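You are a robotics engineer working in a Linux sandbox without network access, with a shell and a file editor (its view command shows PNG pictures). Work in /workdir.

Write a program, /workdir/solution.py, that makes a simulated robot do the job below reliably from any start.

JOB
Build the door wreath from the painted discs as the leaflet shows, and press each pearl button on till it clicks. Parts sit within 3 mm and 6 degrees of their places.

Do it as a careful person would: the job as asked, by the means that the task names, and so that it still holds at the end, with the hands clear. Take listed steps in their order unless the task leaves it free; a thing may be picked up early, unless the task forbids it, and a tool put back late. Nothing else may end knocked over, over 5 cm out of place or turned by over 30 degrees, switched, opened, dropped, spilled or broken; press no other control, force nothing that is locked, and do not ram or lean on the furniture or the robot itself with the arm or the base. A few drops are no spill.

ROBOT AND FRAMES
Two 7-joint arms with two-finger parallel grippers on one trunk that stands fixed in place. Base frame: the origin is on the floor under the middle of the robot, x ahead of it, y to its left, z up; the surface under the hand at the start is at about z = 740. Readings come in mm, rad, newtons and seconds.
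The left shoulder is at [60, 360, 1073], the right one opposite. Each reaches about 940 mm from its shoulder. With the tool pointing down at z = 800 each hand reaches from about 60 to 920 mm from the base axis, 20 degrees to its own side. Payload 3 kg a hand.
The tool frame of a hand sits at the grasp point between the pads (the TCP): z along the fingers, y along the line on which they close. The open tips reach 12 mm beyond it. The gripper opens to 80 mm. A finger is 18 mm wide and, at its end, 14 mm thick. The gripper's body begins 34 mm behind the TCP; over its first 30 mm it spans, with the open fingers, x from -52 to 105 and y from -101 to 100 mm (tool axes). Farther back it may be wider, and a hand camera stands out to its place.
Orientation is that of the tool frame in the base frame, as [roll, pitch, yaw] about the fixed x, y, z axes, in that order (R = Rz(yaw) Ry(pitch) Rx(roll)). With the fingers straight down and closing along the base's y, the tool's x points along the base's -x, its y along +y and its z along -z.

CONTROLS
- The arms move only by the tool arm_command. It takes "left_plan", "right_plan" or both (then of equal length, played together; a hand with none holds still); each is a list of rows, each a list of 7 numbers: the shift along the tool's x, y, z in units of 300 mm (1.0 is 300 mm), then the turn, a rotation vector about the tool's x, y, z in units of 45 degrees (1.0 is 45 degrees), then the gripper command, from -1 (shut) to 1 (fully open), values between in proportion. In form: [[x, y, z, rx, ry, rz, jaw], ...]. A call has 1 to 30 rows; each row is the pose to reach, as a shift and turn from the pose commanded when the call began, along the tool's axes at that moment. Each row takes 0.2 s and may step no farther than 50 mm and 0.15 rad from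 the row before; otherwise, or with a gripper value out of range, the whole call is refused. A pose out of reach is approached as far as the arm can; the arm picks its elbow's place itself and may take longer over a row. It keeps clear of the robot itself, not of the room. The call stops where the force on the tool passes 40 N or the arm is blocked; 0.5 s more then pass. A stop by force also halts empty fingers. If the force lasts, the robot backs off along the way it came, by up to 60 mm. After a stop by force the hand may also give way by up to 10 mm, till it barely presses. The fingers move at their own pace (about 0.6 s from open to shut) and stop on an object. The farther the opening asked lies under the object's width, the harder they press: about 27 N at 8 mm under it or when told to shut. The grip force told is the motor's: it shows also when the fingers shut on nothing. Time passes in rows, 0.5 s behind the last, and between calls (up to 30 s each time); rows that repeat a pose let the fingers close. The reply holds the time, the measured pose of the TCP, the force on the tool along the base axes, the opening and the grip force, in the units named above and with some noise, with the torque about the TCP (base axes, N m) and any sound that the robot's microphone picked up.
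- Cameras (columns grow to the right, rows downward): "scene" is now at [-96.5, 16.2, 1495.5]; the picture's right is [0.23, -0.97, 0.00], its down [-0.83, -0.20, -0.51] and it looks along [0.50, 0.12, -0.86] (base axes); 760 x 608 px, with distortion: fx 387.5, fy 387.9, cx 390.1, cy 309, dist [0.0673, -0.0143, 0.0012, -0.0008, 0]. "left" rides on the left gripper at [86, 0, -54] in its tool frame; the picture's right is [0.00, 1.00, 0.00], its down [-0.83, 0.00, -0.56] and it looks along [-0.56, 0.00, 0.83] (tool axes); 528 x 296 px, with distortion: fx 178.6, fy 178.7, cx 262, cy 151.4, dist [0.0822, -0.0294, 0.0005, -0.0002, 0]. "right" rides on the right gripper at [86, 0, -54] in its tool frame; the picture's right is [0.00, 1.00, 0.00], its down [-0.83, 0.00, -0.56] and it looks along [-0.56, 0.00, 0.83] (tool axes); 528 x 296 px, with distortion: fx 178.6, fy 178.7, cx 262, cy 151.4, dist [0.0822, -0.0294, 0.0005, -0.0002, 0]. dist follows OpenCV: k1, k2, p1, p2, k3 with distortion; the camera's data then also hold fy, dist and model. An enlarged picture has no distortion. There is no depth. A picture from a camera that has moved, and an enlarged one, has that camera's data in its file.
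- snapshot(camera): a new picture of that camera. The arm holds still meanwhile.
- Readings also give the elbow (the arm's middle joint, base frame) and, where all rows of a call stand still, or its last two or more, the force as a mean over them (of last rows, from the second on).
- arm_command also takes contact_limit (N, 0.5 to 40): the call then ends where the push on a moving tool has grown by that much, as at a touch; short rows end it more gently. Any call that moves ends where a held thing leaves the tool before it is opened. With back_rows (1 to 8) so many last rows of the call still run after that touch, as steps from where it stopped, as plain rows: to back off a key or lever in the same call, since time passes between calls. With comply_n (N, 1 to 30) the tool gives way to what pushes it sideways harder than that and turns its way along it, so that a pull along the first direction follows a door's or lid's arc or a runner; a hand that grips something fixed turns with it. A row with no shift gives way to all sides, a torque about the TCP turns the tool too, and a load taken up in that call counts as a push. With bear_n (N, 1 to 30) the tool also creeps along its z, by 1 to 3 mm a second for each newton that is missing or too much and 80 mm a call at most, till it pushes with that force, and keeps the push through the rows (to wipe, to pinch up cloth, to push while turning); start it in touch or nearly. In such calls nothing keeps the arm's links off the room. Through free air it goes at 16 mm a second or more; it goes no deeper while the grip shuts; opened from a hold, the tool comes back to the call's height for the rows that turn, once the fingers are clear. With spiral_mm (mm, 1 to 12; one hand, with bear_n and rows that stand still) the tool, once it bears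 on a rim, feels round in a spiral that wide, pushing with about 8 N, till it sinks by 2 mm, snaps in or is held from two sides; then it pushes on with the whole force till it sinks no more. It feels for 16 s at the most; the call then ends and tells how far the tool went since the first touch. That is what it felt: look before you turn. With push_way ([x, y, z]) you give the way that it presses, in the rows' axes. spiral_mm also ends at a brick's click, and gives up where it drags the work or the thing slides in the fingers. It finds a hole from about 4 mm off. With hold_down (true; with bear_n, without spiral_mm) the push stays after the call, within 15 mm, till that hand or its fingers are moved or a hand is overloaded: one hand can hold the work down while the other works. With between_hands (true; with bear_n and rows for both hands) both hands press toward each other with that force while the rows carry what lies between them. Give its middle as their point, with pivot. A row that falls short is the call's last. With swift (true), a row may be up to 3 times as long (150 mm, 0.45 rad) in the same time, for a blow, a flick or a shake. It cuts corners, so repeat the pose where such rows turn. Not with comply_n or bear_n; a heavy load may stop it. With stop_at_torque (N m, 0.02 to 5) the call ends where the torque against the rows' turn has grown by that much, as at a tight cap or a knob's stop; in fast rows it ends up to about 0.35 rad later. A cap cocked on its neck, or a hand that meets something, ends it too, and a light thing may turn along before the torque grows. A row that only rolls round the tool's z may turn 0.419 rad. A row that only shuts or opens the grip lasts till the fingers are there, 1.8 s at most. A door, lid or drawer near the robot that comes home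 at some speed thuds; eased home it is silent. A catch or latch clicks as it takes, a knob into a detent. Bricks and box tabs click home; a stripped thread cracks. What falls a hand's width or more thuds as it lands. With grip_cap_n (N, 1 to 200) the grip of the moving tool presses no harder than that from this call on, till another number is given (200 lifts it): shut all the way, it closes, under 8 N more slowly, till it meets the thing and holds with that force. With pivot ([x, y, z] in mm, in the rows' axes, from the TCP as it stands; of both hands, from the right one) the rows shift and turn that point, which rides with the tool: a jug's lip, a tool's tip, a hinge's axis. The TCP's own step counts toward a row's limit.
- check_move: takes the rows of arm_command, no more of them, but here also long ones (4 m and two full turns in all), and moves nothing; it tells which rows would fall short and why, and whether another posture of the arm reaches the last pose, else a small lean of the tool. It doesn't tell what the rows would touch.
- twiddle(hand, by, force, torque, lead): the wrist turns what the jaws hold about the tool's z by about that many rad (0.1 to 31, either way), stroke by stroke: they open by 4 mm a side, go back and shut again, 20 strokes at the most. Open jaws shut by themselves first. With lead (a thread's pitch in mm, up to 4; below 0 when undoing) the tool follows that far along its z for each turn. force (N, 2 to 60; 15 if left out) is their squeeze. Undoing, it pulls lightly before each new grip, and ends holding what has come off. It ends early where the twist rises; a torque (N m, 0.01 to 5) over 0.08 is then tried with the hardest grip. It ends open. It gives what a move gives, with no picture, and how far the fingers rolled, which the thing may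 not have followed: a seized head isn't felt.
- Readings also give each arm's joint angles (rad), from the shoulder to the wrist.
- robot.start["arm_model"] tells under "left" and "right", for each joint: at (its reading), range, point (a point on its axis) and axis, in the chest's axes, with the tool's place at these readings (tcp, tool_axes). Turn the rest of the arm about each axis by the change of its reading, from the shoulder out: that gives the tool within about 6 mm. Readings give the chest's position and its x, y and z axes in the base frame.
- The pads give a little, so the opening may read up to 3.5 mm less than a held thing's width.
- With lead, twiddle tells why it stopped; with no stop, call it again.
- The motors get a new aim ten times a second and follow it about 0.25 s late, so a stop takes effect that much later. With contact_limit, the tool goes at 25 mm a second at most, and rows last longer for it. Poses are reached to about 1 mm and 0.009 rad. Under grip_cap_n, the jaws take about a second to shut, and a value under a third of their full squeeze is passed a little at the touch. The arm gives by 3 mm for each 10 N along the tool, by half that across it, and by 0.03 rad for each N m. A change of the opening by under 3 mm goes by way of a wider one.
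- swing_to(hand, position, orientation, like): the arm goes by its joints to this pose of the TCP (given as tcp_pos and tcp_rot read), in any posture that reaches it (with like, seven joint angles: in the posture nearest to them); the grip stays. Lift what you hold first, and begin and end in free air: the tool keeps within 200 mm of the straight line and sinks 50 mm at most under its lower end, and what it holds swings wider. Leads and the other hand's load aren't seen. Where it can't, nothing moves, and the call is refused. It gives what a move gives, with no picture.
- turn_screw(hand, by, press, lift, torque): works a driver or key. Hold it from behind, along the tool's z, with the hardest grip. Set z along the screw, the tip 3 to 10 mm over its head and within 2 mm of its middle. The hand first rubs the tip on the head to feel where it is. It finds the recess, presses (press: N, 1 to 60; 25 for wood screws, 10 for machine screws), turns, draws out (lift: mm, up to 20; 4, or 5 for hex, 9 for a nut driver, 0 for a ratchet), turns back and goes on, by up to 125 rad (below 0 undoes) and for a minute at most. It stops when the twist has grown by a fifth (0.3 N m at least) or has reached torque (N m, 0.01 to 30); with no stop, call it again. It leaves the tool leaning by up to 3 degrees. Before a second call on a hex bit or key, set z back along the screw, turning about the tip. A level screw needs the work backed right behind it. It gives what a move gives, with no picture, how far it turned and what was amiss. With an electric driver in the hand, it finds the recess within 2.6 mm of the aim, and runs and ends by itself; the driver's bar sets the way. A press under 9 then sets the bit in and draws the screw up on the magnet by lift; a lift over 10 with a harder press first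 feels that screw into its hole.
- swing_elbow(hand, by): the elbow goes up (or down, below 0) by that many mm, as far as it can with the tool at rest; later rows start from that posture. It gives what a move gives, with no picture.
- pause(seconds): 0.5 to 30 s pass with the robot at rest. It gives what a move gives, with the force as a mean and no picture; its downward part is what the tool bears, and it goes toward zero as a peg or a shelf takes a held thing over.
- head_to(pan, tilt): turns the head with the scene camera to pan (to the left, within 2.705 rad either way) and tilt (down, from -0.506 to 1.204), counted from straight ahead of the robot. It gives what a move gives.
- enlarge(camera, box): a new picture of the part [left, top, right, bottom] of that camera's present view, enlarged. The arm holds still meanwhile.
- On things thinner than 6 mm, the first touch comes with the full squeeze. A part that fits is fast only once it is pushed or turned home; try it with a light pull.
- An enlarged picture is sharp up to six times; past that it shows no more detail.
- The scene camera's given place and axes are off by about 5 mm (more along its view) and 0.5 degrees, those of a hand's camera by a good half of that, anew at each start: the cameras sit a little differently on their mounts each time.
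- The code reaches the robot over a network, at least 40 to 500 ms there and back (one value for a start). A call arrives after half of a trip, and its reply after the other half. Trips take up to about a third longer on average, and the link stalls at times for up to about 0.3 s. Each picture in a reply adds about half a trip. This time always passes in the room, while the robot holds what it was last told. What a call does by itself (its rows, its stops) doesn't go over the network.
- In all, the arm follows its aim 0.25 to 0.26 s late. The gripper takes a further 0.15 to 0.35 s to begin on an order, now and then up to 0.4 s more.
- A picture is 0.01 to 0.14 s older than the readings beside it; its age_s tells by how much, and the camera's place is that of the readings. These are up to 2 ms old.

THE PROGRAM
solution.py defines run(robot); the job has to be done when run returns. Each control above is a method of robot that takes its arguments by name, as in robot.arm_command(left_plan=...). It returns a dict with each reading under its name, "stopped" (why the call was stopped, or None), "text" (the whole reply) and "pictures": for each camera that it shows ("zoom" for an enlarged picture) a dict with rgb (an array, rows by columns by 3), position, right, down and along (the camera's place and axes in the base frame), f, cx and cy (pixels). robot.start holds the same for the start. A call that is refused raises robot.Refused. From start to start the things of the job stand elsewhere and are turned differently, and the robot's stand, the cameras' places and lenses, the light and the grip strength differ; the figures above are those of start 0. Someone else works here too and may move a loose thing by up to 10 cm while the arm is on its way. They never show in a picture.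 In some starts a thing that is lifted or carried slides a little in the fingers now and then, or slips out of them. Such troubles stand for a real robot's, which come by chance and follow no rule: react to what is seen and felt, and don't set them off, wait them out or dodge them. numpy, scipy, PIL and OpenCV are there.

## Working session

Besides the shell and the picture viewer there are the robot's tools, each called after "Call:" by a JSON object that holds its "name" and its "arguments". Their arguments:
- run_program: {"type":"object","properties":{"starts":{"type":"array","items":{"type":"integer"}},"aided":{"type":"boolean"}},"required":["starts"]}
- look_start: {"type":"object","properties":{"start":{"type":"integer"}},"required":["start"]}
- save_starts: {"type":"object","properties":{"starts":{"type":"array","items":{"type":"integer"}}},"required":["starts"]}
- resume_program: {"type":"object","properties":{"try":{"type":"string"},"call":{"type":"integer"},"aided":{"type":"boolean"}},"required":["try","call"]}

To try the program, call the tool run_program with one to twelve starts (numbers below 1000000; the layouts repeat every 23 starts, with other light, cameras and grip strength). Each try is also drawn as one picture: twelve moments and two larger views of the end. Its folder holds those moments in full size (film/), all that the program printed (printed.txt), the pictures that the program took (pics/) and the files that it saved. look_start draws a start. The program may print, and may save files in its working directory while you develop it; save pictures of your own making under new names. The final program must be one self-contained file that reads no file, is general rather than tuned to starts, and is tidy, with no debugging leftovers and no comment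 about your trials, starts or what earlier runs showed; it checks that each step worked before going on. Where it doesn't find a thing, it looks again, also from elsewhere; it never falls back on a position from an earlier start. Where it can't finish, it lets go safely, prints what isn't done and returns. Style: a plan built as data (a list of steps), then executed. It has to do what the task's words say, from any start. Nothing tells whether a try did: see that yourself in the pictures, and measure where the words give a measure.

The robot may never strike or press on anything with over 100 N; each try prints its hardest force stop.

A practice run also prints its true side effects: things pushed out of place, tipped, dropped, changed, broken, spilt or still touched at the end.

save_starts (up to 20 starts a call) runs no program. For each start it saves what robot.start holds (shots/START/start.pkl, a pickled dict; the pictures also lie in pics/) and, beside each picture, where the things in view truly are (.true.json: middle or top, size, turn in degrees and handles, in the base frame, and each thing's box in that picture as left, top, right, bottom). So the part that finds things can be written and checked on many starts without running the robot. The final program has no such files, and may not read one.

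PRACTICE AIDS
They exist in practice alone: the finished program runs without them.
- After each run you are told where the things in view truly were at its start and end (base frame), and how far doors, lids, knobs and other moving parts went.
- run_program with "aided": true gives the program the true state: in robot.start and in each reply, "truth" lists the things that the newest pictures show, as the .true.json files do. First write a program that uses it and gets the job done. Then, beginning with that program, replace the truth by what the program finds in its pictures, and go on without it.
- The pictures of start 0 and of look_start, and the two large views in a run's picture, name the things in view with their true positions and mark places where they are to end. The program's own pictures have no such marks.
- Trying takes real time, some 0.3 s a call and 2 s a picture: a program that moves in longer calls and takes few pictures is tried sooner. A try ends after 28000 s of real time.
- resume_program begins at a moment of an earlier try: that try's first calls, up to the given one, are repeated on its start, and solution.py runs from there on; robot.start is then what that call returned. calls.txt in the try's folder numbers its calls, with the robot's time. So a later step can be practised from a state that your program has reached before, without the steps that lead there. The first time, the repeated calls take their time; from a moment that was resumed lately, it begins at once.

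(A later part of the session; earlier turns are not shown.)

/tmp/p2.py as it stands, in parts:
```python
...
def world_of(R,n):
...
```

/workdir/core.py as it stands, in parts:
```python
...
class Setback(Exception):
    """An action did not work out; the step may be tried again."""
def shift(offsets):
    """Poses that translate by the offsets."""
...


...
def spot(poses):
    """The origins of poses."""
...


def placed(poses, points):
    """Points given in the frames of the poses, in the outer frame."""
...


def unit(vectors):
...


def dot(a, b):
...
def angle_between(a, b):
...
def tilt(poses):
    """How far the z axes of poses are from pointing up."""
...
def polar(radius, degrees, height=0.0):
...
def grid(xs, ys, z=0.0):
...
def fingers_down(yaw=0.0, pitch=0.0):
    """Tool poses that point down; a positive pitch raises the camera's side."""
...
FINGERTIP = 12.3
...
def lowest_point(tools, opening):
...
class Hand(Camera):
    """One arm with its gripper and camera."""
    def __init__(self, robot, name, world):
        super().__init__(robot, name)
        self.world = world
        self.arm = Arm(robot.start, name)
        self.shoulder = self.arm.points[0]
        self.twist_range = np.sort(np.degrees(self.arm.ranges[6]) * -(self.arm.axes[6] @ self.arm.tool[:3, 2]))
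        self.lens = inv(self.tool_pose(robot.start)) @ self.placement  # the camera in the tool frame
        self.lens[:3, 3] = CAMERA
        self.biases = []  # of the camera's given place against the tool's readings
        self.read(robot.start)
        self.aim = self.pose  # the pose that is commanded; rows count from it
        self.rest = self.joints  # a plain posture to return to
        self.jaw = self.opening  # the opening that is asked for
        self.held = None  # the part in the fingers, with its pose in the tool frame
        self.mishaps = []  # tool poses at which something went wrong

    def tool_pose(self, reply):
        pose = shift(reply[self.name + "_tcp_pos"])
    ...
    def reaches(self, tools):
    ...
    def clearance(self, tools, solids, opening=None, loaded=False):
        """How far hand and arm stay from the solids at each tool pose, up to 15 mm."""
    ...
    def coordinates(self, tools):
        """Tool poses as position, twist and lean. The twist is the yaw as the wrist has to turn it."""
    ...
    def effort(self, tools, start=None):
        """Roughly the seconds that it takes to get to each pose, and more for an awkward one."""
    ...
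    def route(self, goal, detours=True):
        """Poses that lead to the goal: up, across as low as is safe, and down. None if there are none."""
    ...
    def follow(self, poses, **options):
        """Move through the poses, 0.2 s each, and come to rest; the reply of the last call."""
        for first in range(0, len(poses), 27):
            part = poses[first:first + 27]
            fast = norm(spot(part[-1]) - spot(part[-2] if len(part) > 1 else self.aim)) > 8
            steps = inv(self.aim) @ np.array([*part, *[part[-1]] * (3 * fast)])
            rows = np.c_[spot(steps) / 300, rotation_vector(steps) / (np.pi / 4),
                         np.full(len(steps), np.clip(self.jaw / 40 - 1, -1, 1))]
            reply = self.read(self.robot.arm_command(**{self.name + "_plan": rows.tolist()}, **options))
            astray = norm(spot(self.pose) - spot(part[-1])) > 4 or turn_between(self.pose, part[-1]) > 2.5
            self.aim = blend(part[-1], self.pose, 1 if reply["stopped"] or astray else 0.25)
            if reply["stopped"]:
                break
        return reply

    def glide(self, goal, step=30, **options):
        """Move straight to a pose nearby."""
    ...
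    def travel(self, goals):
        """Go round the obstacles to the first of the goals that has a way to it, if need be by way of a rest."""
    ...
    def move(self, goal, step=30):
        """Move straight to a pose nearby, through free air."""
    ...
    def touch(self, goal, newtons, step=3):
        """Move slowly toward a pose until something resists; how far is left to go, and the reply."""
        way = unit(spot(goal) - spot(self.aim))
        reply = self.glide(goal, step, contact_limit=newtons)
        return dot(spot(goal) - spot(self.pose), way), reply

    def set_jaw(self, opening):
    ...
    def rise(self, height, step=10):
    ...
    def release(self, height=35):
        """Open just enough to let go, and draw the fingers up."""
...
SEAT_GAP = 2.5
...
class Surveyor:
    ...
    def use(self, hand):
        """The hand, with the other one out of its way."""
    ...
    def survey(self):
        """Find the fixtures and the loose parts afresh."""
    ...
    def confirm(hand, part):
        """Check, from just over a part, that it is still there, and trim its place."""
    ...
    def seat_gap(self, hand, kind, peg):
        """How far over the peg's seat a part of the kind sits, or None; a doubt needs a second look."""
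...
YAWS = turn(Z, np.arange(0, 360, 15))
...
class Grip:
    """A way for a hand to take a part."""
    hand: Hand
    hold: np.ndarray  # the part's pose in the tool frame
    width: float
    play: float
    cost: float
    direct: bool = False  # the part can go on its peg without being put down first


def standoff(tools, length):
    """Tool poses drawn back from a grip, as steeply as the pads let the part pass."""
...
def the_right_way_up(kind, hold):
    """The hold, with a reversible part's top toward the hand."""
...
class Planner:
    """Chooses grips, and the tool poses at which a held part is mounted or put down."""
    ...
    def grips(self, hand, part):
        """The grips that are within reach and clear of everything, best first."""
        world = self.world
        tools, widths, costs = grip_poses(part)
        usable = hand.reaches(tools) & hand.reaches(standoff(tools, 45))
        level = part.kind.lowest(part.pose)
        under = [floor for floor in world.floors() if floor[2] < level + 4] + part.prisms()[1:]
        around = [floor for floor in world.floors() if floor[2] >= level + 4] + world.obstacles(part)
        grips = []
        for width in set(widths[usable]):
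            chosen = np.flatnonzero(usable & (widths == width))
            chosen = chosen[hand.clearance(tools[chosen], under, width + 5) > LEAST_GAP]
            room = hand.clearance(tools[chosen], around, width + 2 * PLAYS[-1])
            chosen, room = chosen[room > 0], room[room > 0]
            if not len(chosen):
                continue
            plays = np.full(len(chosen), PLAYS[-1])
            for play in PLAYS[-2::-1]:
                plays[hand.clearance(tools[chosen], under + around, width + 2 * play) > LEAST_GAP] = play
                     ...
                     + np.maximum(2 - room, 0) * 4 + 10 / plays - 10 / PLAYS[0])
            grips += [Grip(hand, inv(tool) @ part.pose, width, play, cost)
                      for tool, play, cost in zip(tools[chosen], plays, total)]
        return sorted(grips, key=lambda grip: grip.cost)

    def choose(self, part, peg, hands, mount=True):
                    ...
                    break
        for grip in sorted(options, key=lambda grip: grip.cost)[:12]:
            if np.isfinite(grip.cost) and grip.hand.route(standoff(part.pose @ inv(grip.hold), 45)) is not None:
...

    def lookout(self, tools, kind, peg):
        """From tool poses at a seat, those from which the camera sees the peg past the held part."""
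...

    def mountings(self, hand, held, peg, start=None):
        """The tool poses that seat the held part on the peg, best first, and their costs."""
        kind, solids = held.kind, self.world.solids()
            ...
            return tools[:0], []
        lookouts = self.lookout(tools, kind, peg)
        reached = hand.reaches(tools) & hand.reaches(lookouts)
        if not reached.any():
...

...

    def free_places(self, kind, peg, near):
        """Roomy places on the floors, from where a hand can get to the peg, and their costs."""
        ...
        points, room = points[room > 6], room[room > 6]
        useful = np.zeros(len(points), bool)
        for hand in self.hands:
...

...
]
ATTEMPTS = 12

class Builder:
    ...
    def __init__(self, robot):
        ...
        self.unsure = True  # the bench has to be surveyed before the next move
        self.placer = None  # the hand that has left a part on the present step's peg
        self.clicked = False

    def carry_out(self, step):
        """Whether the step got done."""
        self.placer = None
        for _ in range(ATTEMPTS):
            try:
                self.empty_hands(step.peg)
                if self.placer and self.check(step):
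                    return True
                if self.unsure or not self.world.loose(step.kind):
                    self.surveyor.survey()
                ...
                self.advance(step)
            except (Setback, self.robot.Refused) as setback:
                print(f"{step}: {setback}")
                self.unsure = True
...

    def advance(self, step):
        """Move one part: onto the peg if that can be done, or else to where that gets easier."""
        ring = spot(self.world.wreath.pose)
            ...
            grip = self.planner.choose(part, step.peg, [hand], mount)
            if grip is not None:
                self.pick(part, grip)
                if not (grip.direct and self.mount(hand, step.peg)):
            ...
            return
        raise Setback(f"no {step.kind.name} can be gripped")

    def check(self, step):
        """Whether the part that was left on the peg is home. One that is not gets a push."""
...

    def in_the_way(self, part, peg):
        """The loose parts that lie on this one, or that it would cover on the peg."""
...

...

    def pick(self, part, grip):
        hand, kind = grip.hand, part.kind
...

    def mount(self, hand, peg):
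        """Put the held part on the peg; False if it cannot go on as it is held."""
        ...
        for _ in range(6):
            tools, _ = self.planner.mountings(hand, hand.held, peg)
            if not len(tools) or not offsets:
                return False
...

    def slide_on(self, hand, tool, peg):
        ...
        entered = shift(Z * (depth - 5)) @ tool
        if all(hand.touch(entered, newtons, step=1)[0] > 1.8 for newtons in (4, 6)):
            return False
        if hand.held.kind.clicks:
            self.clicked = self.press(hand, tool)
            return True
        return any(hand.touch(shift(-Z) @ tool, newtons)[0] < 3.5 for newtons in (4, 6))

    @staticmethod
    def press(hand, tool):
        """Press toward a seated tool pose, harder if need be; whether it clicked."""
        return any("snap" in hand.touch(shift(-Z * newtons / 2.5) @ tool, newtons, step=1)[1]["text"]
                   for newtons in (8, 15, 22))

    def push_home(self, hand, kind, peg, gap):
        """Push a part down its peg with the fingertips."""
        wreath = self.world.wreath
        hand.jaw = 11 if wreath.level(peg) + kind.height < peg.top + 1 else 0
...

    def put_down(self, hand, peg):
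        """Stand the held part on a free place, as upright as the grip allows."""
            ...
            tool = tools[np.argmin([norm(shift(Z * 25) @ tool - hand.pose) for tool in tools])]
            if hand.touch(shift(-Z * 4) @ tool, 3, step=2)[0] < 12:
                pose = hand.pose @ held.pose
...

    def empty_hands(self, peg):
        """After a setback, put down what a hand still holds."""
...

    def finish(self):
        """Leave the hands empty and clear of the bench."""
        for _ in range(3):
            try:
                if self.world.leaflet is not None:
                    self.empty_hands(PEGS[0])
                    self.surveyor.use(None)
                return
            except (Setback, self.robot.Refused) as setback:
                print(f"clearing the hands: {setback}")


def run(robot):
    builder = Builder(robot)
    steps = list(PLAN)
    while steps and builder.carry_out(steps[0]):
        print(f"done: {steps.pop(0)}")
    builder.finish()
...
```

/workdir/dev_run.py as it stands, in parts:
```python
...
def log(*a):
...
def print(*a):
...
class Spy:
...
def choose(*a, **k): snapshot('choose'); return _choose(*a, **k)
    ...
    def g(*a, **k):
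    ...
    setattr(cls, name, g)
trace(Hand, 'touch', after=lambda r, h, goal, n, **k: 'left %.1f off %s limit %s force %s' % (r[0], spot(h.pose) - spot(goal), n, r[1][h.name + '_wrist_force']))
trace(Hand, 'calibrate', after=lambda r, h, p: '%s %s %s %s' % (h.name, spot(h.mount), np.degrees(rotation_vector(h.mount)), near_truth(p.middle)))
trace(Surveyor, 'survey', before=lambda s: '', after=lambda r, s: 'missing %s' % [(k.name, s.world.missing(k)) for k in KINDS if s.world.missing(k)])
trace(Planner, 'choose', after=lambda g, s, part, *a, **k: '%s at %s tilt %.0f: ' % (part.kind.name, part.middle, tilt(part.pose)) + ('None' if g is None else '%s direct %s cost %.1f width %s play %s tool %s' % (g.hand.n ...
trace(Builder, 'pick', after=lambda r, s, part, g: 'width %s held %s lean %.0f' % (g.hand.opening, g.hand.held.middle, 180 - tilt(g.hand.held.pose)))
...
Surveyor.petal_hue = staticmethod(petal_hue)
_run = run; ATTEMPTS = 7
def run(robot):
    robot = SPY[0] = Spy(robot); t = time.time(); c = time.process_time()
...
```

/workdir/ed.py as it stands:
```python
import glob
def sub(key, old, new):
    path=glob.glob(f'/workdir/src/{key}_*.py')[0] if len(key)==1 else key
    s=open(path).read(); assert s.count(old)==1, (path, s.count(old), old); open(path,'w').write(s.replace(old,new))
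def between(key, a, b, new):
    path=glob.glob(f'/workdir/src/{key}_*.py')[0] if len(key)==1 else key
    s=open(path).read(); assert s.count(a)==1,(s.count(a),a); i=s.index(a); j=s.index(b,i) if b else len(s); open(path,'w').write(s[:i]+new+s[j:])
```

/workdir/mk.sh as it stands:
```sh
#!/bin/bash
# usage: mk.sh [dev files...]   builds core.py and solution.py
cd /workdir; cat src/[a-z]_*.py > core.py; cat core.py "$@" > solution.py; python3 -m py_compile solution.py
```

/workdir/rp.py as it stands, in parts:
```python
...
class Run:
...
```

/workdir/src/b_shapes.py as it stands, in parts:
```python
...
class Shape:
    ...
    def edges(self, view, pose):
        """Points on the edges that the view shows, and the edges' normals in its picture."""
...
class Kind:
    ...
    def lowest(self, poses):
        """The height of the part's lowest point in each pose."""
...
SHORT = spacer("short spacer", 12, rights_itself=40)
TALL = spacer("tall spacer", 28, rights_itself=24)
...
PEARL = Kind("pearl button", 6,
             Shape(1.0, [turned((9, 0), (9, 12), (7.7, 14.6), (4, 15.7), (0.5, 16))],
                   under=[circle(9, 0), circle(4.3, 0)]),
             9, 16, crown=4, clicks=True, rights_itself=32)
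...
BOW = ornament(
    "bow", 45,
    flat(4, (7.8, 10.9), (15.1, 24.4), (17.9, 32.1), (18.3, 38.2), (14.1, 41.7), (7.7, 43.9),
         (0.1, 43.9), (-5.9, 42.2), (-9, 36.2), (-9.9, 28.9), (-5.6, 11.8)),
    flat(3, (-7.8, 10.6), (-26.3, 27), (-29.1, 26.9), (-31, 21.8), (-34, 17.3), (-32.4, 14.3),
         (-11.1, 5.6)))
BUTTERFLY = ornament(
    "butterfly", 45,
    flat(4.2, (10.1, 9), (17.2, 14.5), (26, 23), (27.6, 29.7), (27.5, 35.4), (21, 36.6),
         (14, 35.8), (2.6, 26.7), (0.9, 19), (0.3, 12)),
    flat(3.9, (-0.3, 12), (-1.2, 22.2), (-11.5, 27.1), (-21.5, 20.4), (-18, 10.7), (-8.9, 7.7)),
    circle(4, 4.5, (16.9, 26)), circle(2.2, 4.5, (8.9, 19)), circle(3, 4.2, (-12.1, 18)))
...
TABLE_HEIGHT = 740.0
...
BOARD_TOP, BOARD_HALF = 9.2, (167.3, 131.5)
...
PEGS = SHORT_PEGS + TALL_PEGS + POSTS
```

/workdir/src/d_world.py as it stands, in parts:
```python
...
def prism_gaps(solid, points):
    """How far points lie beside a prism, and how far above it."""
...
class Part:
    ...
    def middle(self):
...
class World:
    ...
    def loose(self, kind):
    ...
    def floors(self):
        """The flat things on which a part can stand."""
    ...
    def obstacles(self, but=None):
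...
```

```bash
cd /workdir; grep -c "HEARD.*snap" runs/012_start*/log.txt; grep -h "HEARD" runs/012_start*/log.txt | sed 's/.*HEARD//' | sort | uniq -c; grep -h "push_home" runs/012_start*/log.txt; python3 - <<'E'
from ed import *
sub('h','''    cost: float
    direct: bool = False  # the part can go on its peg without being put down first
''','''    cost: float
    cramped: bool = False  # the fingers may well hit something on the way
    direct: bool = False  # the part can go on its peg without being put down first
    slide: np.ndarray = None  # for a hold by the top edge alone: the shift to a roomier place
''')
sub('h','''            grips += [Grip(hand, inv(tool) @ part.pose, width, play, cost)
                      for tool, play, cost in zip(tools[chosen], plays, total)]
''','''            grips += [Grip(hand, inv(tool) @ part.pose, width, play, cost, failed_here or gap < 2.5)
                      for tool, play, cost, gap in zip(tools[chosen], plays, total, room)]
''')
sub('h','''        grips = []
        for width''','''        grips, failed_here = [], any(norm(spot(mishap) - part.middle) < 22 for mishap in hand.mishaps)
        for width''')
between('h','''        for grip in sorted(options, key=lambda grip: grip.cost)[:12]:''','''    def lookout''','''        best = self.cheapest(part, options)
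        if (best is None or best.cramped) and not kind.span:
            return self.cheapest(part, [grip for hand in hands for grip in self.slides(hand, part)]) or best
        return best

    @staticmethod
    def cheapest(part, grips):
        """The best of the grips to which its hand has a way."""
        for grip in sorted(grips, key=lambda grip: grip.cost)[:12]:
            if np.isfinite(grip.cost) and grip.hand.route(standoff(part.pose @ inv(grip.hold), 45)) is not None:
                return grip
        return None

    def slides(self, hand, part):
        """Holds, just over a board's height, by which a hemmed-in part can be slid to where there is more room."""
        kind, world, offsets = part.kind, self.world, polar(35, np.arange(0, 360, 15))
        rooms = self.room(part.middle + offsets[:, None] * np.linspace(0, 1, 8)[:, None], part) - kind.radius
        gains = (rooms[:, -1] - rooms[:, 0]) * (rooms.min(1) > min(rooms[0, 0], 3) - 0.5) * (rooms[0, 0] < 30)
        pitches = np.arange(-35, 36, 7)
        tools = fingers_down(0, pitches) @ shift(np.outer(6 * np.sign(pitches), X) - FINGERTIP * Z)
        tools = shift(np.outer(kind.lowest(part.pose) + BOARD_TOP + 1 - lowest_point(tools, 0), Z)) @ tools
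        tools = shift(part.middle * [1, 1, 0]) @ (YAWS[:, None] @ tools).reshape(-1, 4, 4)
        tools = tools[hand.reaches(tools) & hand.reaches(standoff(tools, 45))]
        endwise = abs(tools[:, :3, 1] @ part.pose[:3, 2]).clip(0, 1)
        widths = endwise * kind.height + 2 * kind.radius * np.sqrt(1 - endwise ** 2)
        costs = hand.effort(tools) / 2 + angle_between(tools[:, :3, 2], -Z) / 8 + widths / 2
        grips = []
        for offset, gain in zip(offsets[gains > 8], gains[gains > 8]):
            way = shift(np.outer((0, 0.5, 1), offset))[:, None] @ tools
            gaps = hand.clearance(way, world.obstacles(part), widths.max(initial=0) + 8).min(0)
            clear = (gaps > 2.5) & hand.reaches(way[-1]) & (hand.clearance(way, world.floors()).min(0) > 0.5)
            total = costs - gain / 3 - np.minimum(gaps, 8) + abs(tools[:, :3, 0] @ offset) / 10
            grips += [Grip(hand, inv(tools[k]) @ part.pose, widths[k], 4, total[k], slide=offset)
                      for k in np.flatnonzero(clear)]
        return grips

''')
sub('h','''    def mountings(self, hand, held, peg, start=None):
        """The tool poses that seat the held part on the peg, best first, and their costs."""''','''    def mountings(self, hand, held, peg, start=None, looked=False):
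        """The tool poses that seat the held part on the peg, best first, and their costs.

        Unless the hand has looked at the peg already, each needs a lookout too.
        """''')
sub('h','''        lookouts = self.lookout(tools, kind, peg)
''','''        lookouts = shift(Z * 40) @ tools if looked else self.lookout(tools, kind, peg)
''')
between('h','''    def free_places(''','''        useful = np.zeros''','''    def room(self, points, but=None):
        """How far the points are, sideways, from the obstacles and from the boards' edges."""
        gaps = [prism_gaps(solid, points)[0] for solid in self.world.obstacles(but)]
        return np.min(gaps + [abs(prism_gaps(board, points)[0]) for board in self.world.floors()[1:]], axis=0)

    def free_places(self, kind, peg, near):
        """Roomy places on the floors, from where a hand can get to the peg, and their costs."""
        world = self.world
        points = placed(world.table, grid(np.arange(-140, 300, 15), np.arange(-540, 541, 15)))
        for board in world.floors()[1:]:
            points[prism_gaps(board, points)[0] < 0, 2] += BOARD_TOP
        room = np.minimum(self.room(points), norm((points - spot(world.wreath.pose))[:, :2], axis=1) - 170)
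        points, room = points[room > kind.extent + 6], room[room > kind.extent + 6] - kind.extent
''')

sub('e','''        self.mishaps = []  # tool poses at which something went wrong
''','''        self.mishaps = []  # tool poses at which something went wrong
        self.clicked = False  # a click was heard since the hand took its last part
''')
sub('e','''            astray = norm(''','''            self.clicked |= "snap" in reply["text"]
            astray = norm(''')
sub('e','''        """Move slowly toward a pose until something resists; how far is left to go, and the reply."""
        way = unit(spot(goal) - spot(self.aim))
        reply = self.glide(goal, step, contact_limit=newtons)
        return dot(spot(goal) - spot(self.pose), way), reply
''','''        """Move slowly toward a pose until something resists; how far is left to go."""
        way = unit(spot(goal) - spot(self.aim))
        self.glide(goal, step, contact_limit=newtons)
        return dot(spot(goal) - spot(self.pose), way)
''')
sub('i','ATTEMPTS = 12','ATTEMPTS = 14')
sub('i','''        self.clicked = False

''','''
''')
between('i','''        self.placer = None
        for _ in range(ATTEMPTS)''','''            except (Setback, self.robot.Refused) as setback:
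                print(f"{step}''','''        self.placer = None
        for _ in range(ATTEMPTS):
            try:
                self.empty_hands(step.peg)
                if self.placer and self.check(step):
                    return True
                if self.unsure or not self.world.loose(step.kind):
                    self.surveyor.survey()
                    self.unsure = False
                if self.advance(step) and self.check(step):
                    return True
''')
sub('i','''        """Move one part: onto the peg if that can be done, or else to where that gets easier."""''','''        """Move one part: onto the peg if that can be done, or else to where that gets easier. True if onto the peg."""''')
between('i','''            if grip is not None:
                self.pick(part, grip)''','''        raise Setback(f"no {step.kind.name} can be gripped")''','''            return grip is not None and self.handle(part, grip, step.peg)
''')
between('i','''    def check(self, step):''','''    def in_the_way''','''    def handle(self, part, grip, peg):
        """Take the part as far as the grip allows; whether that is onto the peg."""
        self.reach_for(part, grip)
        if grip.slide is not None:
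            self.slide(part, grip)
            return False
        self.pick(part, grip)
        if grip.direct and self.mount(grip.hand, peg):
            return True
        self.put_down(grip.hand, peg)
        return False

    def check(self, step):
        """Whether the part that was left on the peg is home. One that is not gets a push."""
        hand, kind, peg = self.surveyor.use(self.placer), step.kind, step.peg
        for pushes in range(3):
            gap = self.surveyor.seat_gap(hand, kind, peg)
            if gap is None:
                print(f"{step}: it is not on its peg")
                self.unsure = True
                return False
            silent = kind.clicks and not hand.clicked
            if abs(gap) < SEAT_GAP and (pushes or not silent):
                if silent:
                    print(f"{step}: it is pressed home, but no click was heard")
                self.world.wreath.stacks[peg].append(kind)
                return True
            self.push_home(hand, kind, peg, gap)
        raise Setback(f"the {kind.name} does not go home")

''')
between('i','''    def pick(self, part, grip):''','''    def mount(''','''    def reach_for(self, part, grip):
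        """Bring the open fingers round the part."""
        hand, kind = grip.hand, part.kind
        hand.jaw = grip.width + 2 * grip.play
        hand.travel([standoff(part.pose @ inv(grip.hold), 45)])
        self.surveyor.confirm(hand, part)
        tool = part.pose @ inv(grip.hold)
        hand.move(standoff(tool, kind.height + 6 if tilt(part.pose) < 10 else 28))
        if hand.touch(tool, 6) > 2:
            hand.mishaps.append(tool)
            hand.rise(25)
            raise Setback(f"something keeps the fingers from the {kind.name}")

    @staticmethod
    def slide(part, grip):
        """Pinch the part lightly and slide it along its floor."""
        hand = grip.hand
        hand.set_jaw(grip.width - 2)
        left = hand.touch(shift(grip.slide) @ hand.aim, 8)
        part.pose, part.measured = shift(grip.slide - left * unit(grip.slide)) @ part.pose, False
        hand.release()

    def pick(self, part, grip):
        """Close the fingers on the part and lift it."""
        hand, kind = grip.hand, part.kind
        hand.set_jaw(0)
        if not -4 < hand.opening - grip.width < 1:
            hand.mishaps.append(hand.pose)
            raise Setback(f"the fingers did not close well on the {kind.name}")
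        taken = Part(kind, inv(hand.pose) @ part.pose)
        hand.held = Part(kind, the_right_way_up(kind, shift(-Y * taken.middle[1]) @ taken.pose))
        hand.clicked = False
        self.world.parts.remove(part)
        hand.rise(14, step=4)
        hand.rise(30)

''')
sub('i','''            tools, _ = self.planner.mountings(hand, hand.held, peg)
            turns =''','''            tools, _ = self.planner.mountings(hand, hand.held, peg, looked=True)
            turns =''')
sub('i','newtons, step=1)[0] > 1.8','newtons, step=1) > 1.8')
between('i','''            self.clicked = self.press(hand, tool)''','''    def push_home''','''            self.press(hand, tool)
            return True
        return any(hand.touch(shift(-Z) @ tool, newtons) < 3.5 for newtons in (4, 6))

    @staticmethod
    def press(hand, tool):
        """Press toward a seated tool pose, harder and harder, until it clicks."""
        for newtons in (8, 15, 22):
            hand.touch(shift(-Z * newtons / 2.5) @ tool, newtons, step=1)
            if hand.clicked:
                return

''')
sub('i','''            self.press(hand, tool)
            self.clicked = True
''','''            self.press(hand, tool)
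''')
sub('i','3, step=2)[0] < 12','3, step=2) < 12')
between('i','''    def finish(self):''','''def run(''','''    def finish(self):
        """Leave the hands empty and clear of the bench. Failing a free place, a part is set down where it is."""
        for last_resort in (False, False, True):
            try:
                for hand in self.hands:
                    if hand.held and last_resort:
                        hand.touch(shift(Z * (TABLE_HEIGHT - hand.aim[2, 3])) @ hand.aim, 3)
                        hand.release()
                if self.world.table is not None:
                    self.empty_hands(PEGS[0])
                    self.surveyor.use(None)
                return
            except (Setback, self.robot.Refused) as setback:
                print(f"clearing the hands: {setback}")


''')
sub('dev_run.py',"""'left %.1f off %s limit %s force %s' % (r[0], spot(h.pose) - spot(goal), n, r[1][h.name + '_wrist_force'])""","""'left %.1f off %s limit %s force %s' % (r, spot(h.pose) - spot(goal), n, SPY[0].log[-1][2][h.name + '_wrist_force'])""")
sub('dev_run.py',"""'%s direct %s cost %.1f width %s play %s tool %s' % (g.hand.name, g.direct, g.cost, g.width, g.play, g.hand.coordinates(part.pose @ inv(g.hold)))""","""'%s direct %s cost %.1f width %.1f play %s tool %s%s%s' % (g.hand.name, g.direct, g.cost, g.width, g.play, g.hand.coordinates(part.pose @ inv(g.hold)), ' CRAMPED' * bool(g.cramped), '' if g.slide is None else ' SLIDE %s' % g.slide)""")
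sub('dev_run.py',"; ATTEMPTS = 7","")
E
./mk.sh dev_run.py; cat > /tmp/q.py <<'E'
import sys; sys.path.insert(0,'/workdir'); sys.path.insert(0,'/tmp')
from rp import *
from p2 import world_of
import types,time
for st,n in ((4,109),(7,90),(0,90)):
    R=Run('12.%d'%st); W=world_of(R,n); rob=types.SimpleNamespace(start=R.start); H=[Hand(rob,s,W) for s in ('left','right')]
    P=Planner(W,H)
    for p in W.parts:
        peg={SHORT:RED_PEG,TALL:WHITE_PEG,PEARL:PINK_PEG,BOW:BOW_POST,BUTTERFLY:BUTTERFLY_POST}.get(p.kind,RED_PEG)
        t=time.time(); g=P.choose(p,peg,H); t=time.time()-t
        print(st,p.kind.name,p.middle.round(),round(float(tilt(p.pose))),g and (g.hand.name,round(float(g.cost),1),g.direct,bool(g.cramped),g.slide,g.hand.coordinates(p.pose@inv(g.hold)).round()),'%.1fs'%t, 'slides',len([1 for h in H for x in P.slides(h,p)]) if not p.kind.span else '')
E
python3 /tmp/q.py
```

```text
runs/012_start0/log.txt:6
runs/012_start1/log.txt:6
runs/012_start2/log.txt:6
runs/012_start3/log.txt:6
runs/012_start4/log.txt:0
runs/012_start5/log.txt:6
runs/012_start6/log.txt:6
runs/012_start7/log.txt:6
     42  heard: snap
[623 908s] push_home 0.7656243675276073
4 pink disc [556. 543. 756.] 0 ('left', 2.4, True, False, None, array([556., 543., 765., -20.,   0.,   0.])) 1.8s slides 
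4 red disc [655. 670. 762.] 0 ('left', 2.8, True, False, None, array([655., 670., 770., -28.,  -0.,   0.])) 1.3s slides 
4 bow [675. 544. 758.] 0 ('left', 3.1, True, False, None, array([675., 544., 768., -39.,  -0.,   0.])) 1.0s slides 
4 short spacer [434. 563. 755.] 0 ('left', 3.3, True, False, None, array([434., 563., 763.,  62.,  -0.,  -0.])) 0.7s slides 115
4 short spacer [716. 460. 746.] 0 ('left', -1.0, False, False, array([-24.75, -24.75,   0.  ]), array([721., 460., 763.,  -9.,  -0.,  -7.])) 1.0s slides 78
4 pearl button [560. 448. 748.] 0 ('left', 2.0, True, False, None, array([560., 448., 754.,  50.,  -0.,  -0.])) 0.9s slides 0
4 pearl button [420. 447. 748.] 0 ('left', 3.0, True, False, None, array([420., 447., 754.,  84.,  -0.,   0.])) 1.0s slides 1107
4 pearl button [379. 573. 748.] 0 ('left', 7.7, True, False, None, array([375., 573., 754., -34.,   0.,  -0.])) 0.5s slides 1405
4 blue disc [556.  40. 756.] 0 ('left', 2.7, True, False, None, array([556.,  40., 765.,  33.,  -0.,   0.])) 2.4s slides 
4 butterfly [716.  27. 768.] 16 ('right', 6.9, True, False, None, array([717.,  27., 779., -32.,   0.,   0.])) 0.8s slides 
4 tall spacer [389. 128. 754.] 0 ('right', 1.6, True, False, None, array([389., 128., 766.,  27.,  -0.,  -0.])) 5.3s slides 3556
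4 pearl button [401.  80. 761.] 35 ('left', 9.3, True, False, None, array([398.,  80., 769.,  44.,  -0.,  -0.])) 1.7s slides 317
4 pearl button [440.  -3. 757.] 0 ('left', 3.8, True, False, None, array([440.,  -3., 763., -69.,  -0.,  -0.])) 1.9s slides 4661
4 yellow disc [452. -90. 756.] 0 ('left', 3.3, True, False, None, array([452., -90., 765.,  49.,   0.,   0.])) 1.9s slides 
4 white disc [ 711. -197.  754.] 5 ('right', 6.5, True, False, None, array([ 712., -198.,  763.,  -14.,    5.,    7.])) 0.9s slides 
4 tall spacer [ 555. -231.  754.] 0 ('right', 2.1, True, False, None, array([ 555., -231.,  766.,  -15.,   -0.,    0.])) 2.7s slides 0
4 tall spacer [694. -69. 763.] 0 ('right', 2.0, True, False, None, array([694., -69., 775., -47.,   0.,  -0.])) 4.5s slides 325
4 pearl button [819. -36. 748.] 0 ('left', 13.3, True, False, None, array([ 813.,  -36.,  757., -152.,    0.,  -28.])) 0.4s slides 0
4 short spacer [609. 779. 746.] 0 ('left', 3.9, True, False, None, array([609., 779., 754., -90.,   0.,  -0.])) 0.7s slides 507
4 violet disc [418. 749. 755.] 7 ('left', 6.9, True, False, None, array([418., 751., 767., -50.,  -7.,   0.])) 0.8s slides 
7 pink disc [454. 487. 756.] 0 ('left', 4.6, True, False, None, array([455., 487., 765.,  -3.,  -2.,   7.])) 1.1s slides 
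7 red disc [599. 678. 753.] 1 ('left', 11.9, True, False, None, array([600., 679., 765.,   7.,  -4.,   5.])) 0.7s slides 
7 violet disc [332. 715. 753.] 6 ('left', 8.3, True, False, None, array([ 333.,  716.,  762., -116.,   -1.,    2.])) 0.6s slides 
7 bow [572. 487. 758.] 0 ('left', 41.8, False, False, None, array([572., 487., 768.,  84.,  -0.,   0.])) 2.2s slides 
7 short spacer [295. 451. 755.] 0 ('left', 9.5, True, False, None, array([295., 451., 766.,   1.,  -8.,  19.])) 0.6s slides 100
7 short spacer [565. 572. 755.] 0 ('left', 7.4, True, False, None, array([567., 571., 765., -68.,  10.,  10.])) 0.9s slides 0
7 short spacer [680. 555. 746.] 0 ('left', 7.3, True, False, None, array([681., 553., 756., -62.,  10.,  10.])) 0.8s slides 0
7 pearl button [487. 653. 758.] 90 ('left', -1.0, False, False, array([  9.06, -33.81,   0.  ]), array([483., 650., 773.,  11.,  -5.,   5.])) 0.6s slides 138
7 pearl button [338. 440. 757.] 0 ('left', 8.0, True, False, None, array([341., 441., 765.,  -1.,  -4.,  14.])) 0.8s slides 737
7 blue disc [456. -10. 756.] 0 ('right', 2.4, True, False, None, array([456., -10., 765., -41.,  -0.,  -0.])) 2.2s slides 
7 butterfly [574. -10. 758.] 0 ('right', 2.0, True, False, None, array([574., -10., 768.,  48.,  -0.,  -0.])) 1.8s slides 
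7 tall spacer [312.  -2. 763.] 0 ('right', 2.0, True, False, None, array([312.,  -2., 775., -55.,   0.,   0.])) 4.8s slides 0
7 pearl button [602.  84. 748.] 0 ('left', 9.5, True, False, None, array([602.,  84., 756.,  27.,  -0.,  -0.])) 1.2s slides 229
7 yellow disc [ 313. -198.  756.] 0 ('right', 4.5, True, False, None, array([ 314., -197.,  765.,   -3.,   -4.,    6.])) 1.4s slides 
7 white disc [ 666. -163.  753.] 5 ('right', 2.8, True, False, None, array([ 666., -163.,  762.,  -16.,    0.,    0.])) 1.3s slides 
7 tall spacer [ 485. -200.  763.] 0 ('right', 2.1, True, False, None, array([ 485., -200.,  775.,  -21.,    0.,    0.])) 4.3s slides 806
7 tall spacer [ 534. -150.  763.] 0 ('right', 1.7, True, False, None, array([ 534., -150.,  775.,  -24.,   -0.,    0.])) 4.7s slides 444
7 pearl button [ 493. -142.  757.] 0 ('left', 3.3, True, False, None, array([ 493., -142.,  763.,   49.,    0.,    0.])) 1.5s slides 275
7 pearl button [492. 662. 760.] 22 ('left', 6.9, False, False, array([33.81, -9.06,  0.  ]), array([495., 665., 772.,  10.,   5.,  -5.])) 0.5s slides 72
7 pearl button [280. 525. 748.] 0 ('left', -5.7, False, False, array([-33.81,   9.06,   0.  ]), array([279., 524., 765.,  38., -20.,   5.])) 0.4s slides 462
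0 pink disc [456. 439. 756.] 0 ('left', 3.2, True, False, None, array([456., 439., 765., -11.,  -0.,   0.])) 1.0s slides 
0 red disc [560. 571. 756.] 0 ('left', 3.0, True, False, None, array([560., 571., 765., -23.,  -0.,   0.])) 1.0s slides 
0 violet disc [353. 569. 756.] 0 ('left', 4.2, True, False, None, array([353., 569., 765.,   2.,  -4.,   6.])) 0.7s slides 
0 bow [575. 440. 758.] 0 ('left', 11.2, True, False, None, array([576., 440., 770., -16.,   1.,   7.])) 1.0s slides 
0 short spacer [608. 346. 746.] 0 ('left', -2.8, False, False, array([-24.75, -24.75,   0.  ]), array([608., 346., 763., -14.,  -0.,  -0.])) 1.1s slides 74
0 pearl button [265. 305. 748.] 0 ('right', 3.6, True, False, None, array([265., 305., 754.,  92.,   0.,  -0.])) 1.2s slides 0
0 pearl button [572. 707. 749.] 90 ('left', 57.9, False, False, None, array([573., 706., 759.,  11.,  15.,  -4.])) 0.2s slides 0
0 blue disc [455. -59. 756.] 0 ('right', 2.6, True, False, None, array([455., -59., 765., -37.,  -0.,   0.])) 2.3s slides 
0 butterfly [573. -60. 758.] 0 ('right', 2.2, True, False, None, array([573., -60., 768.,  60.,  -0.,  -0.])) 1.8s slides 
0 tall spacer [347.  25. 751.] 90 ('right', 57.0, False, False, None, array([346.,  33., 760.,  36., -42.,  -8.])) 0.5s slides 1515
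0 pearl button [306. -58. 750.] 17 None 0.4s slides 0
0 pearl button [269.  18. 761.] 28 ('right', 45.1, False, False, None, array([265.,  18., 766., -61.,   0.,  -7.])) 7.3s slides 4163
0 white disc [ 558. -189.  756.] 0 ('right', 2.0, True, False, None, array([ 558., -189.,  765.,  -11.,   -0.,   -0.])) 1.9s slides 
0 yellow disc [ 351. -189.  756.] 0 ('right', 3.5, True, False, None, array([ 351., -189.,  765.,  -30.,   -0.,    0.])) 1.8s slides 
0 tall spacer [ 334. -334.  754.] 0 ('left', 3.5, True, False, None, array([ 334., -334.,  766.,   68.,    0.,   -0.])) 1.9s slides 0
0 tall spacer [ 454. -192.  763.] 0 ('right', 2.1, True, False, None, array([ 454., -192.,  775.,  -23.,   -0.,    0.])) 4.6s slides 5139
0 pearl button [ 391. -332.  748.] 0 ('right', 4.4, True, False, None, array([ 391., -332.,  754.,   -5.,    0.,    0.])) 1.0s slides 0
0 short spacer [310. 431. 755.] 0 ('right', 8.3, True, False, None, array([309., 428., 765., -12.,  12.,  -7.])) 0.6s slides 0
0 short spacer [429. 728. 746.] 0 ('left', 5.7, True, False, None, array([429., 728., 754.,  45.,  -0.,  -0.])) 0.4s slides 0
0 pearl button [356. 713. 750.] 5 ('left', 5.1, True, False, None, array([356., 713., 756.,  51.,   1.,  -4.])) 0.5s slides 0
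```

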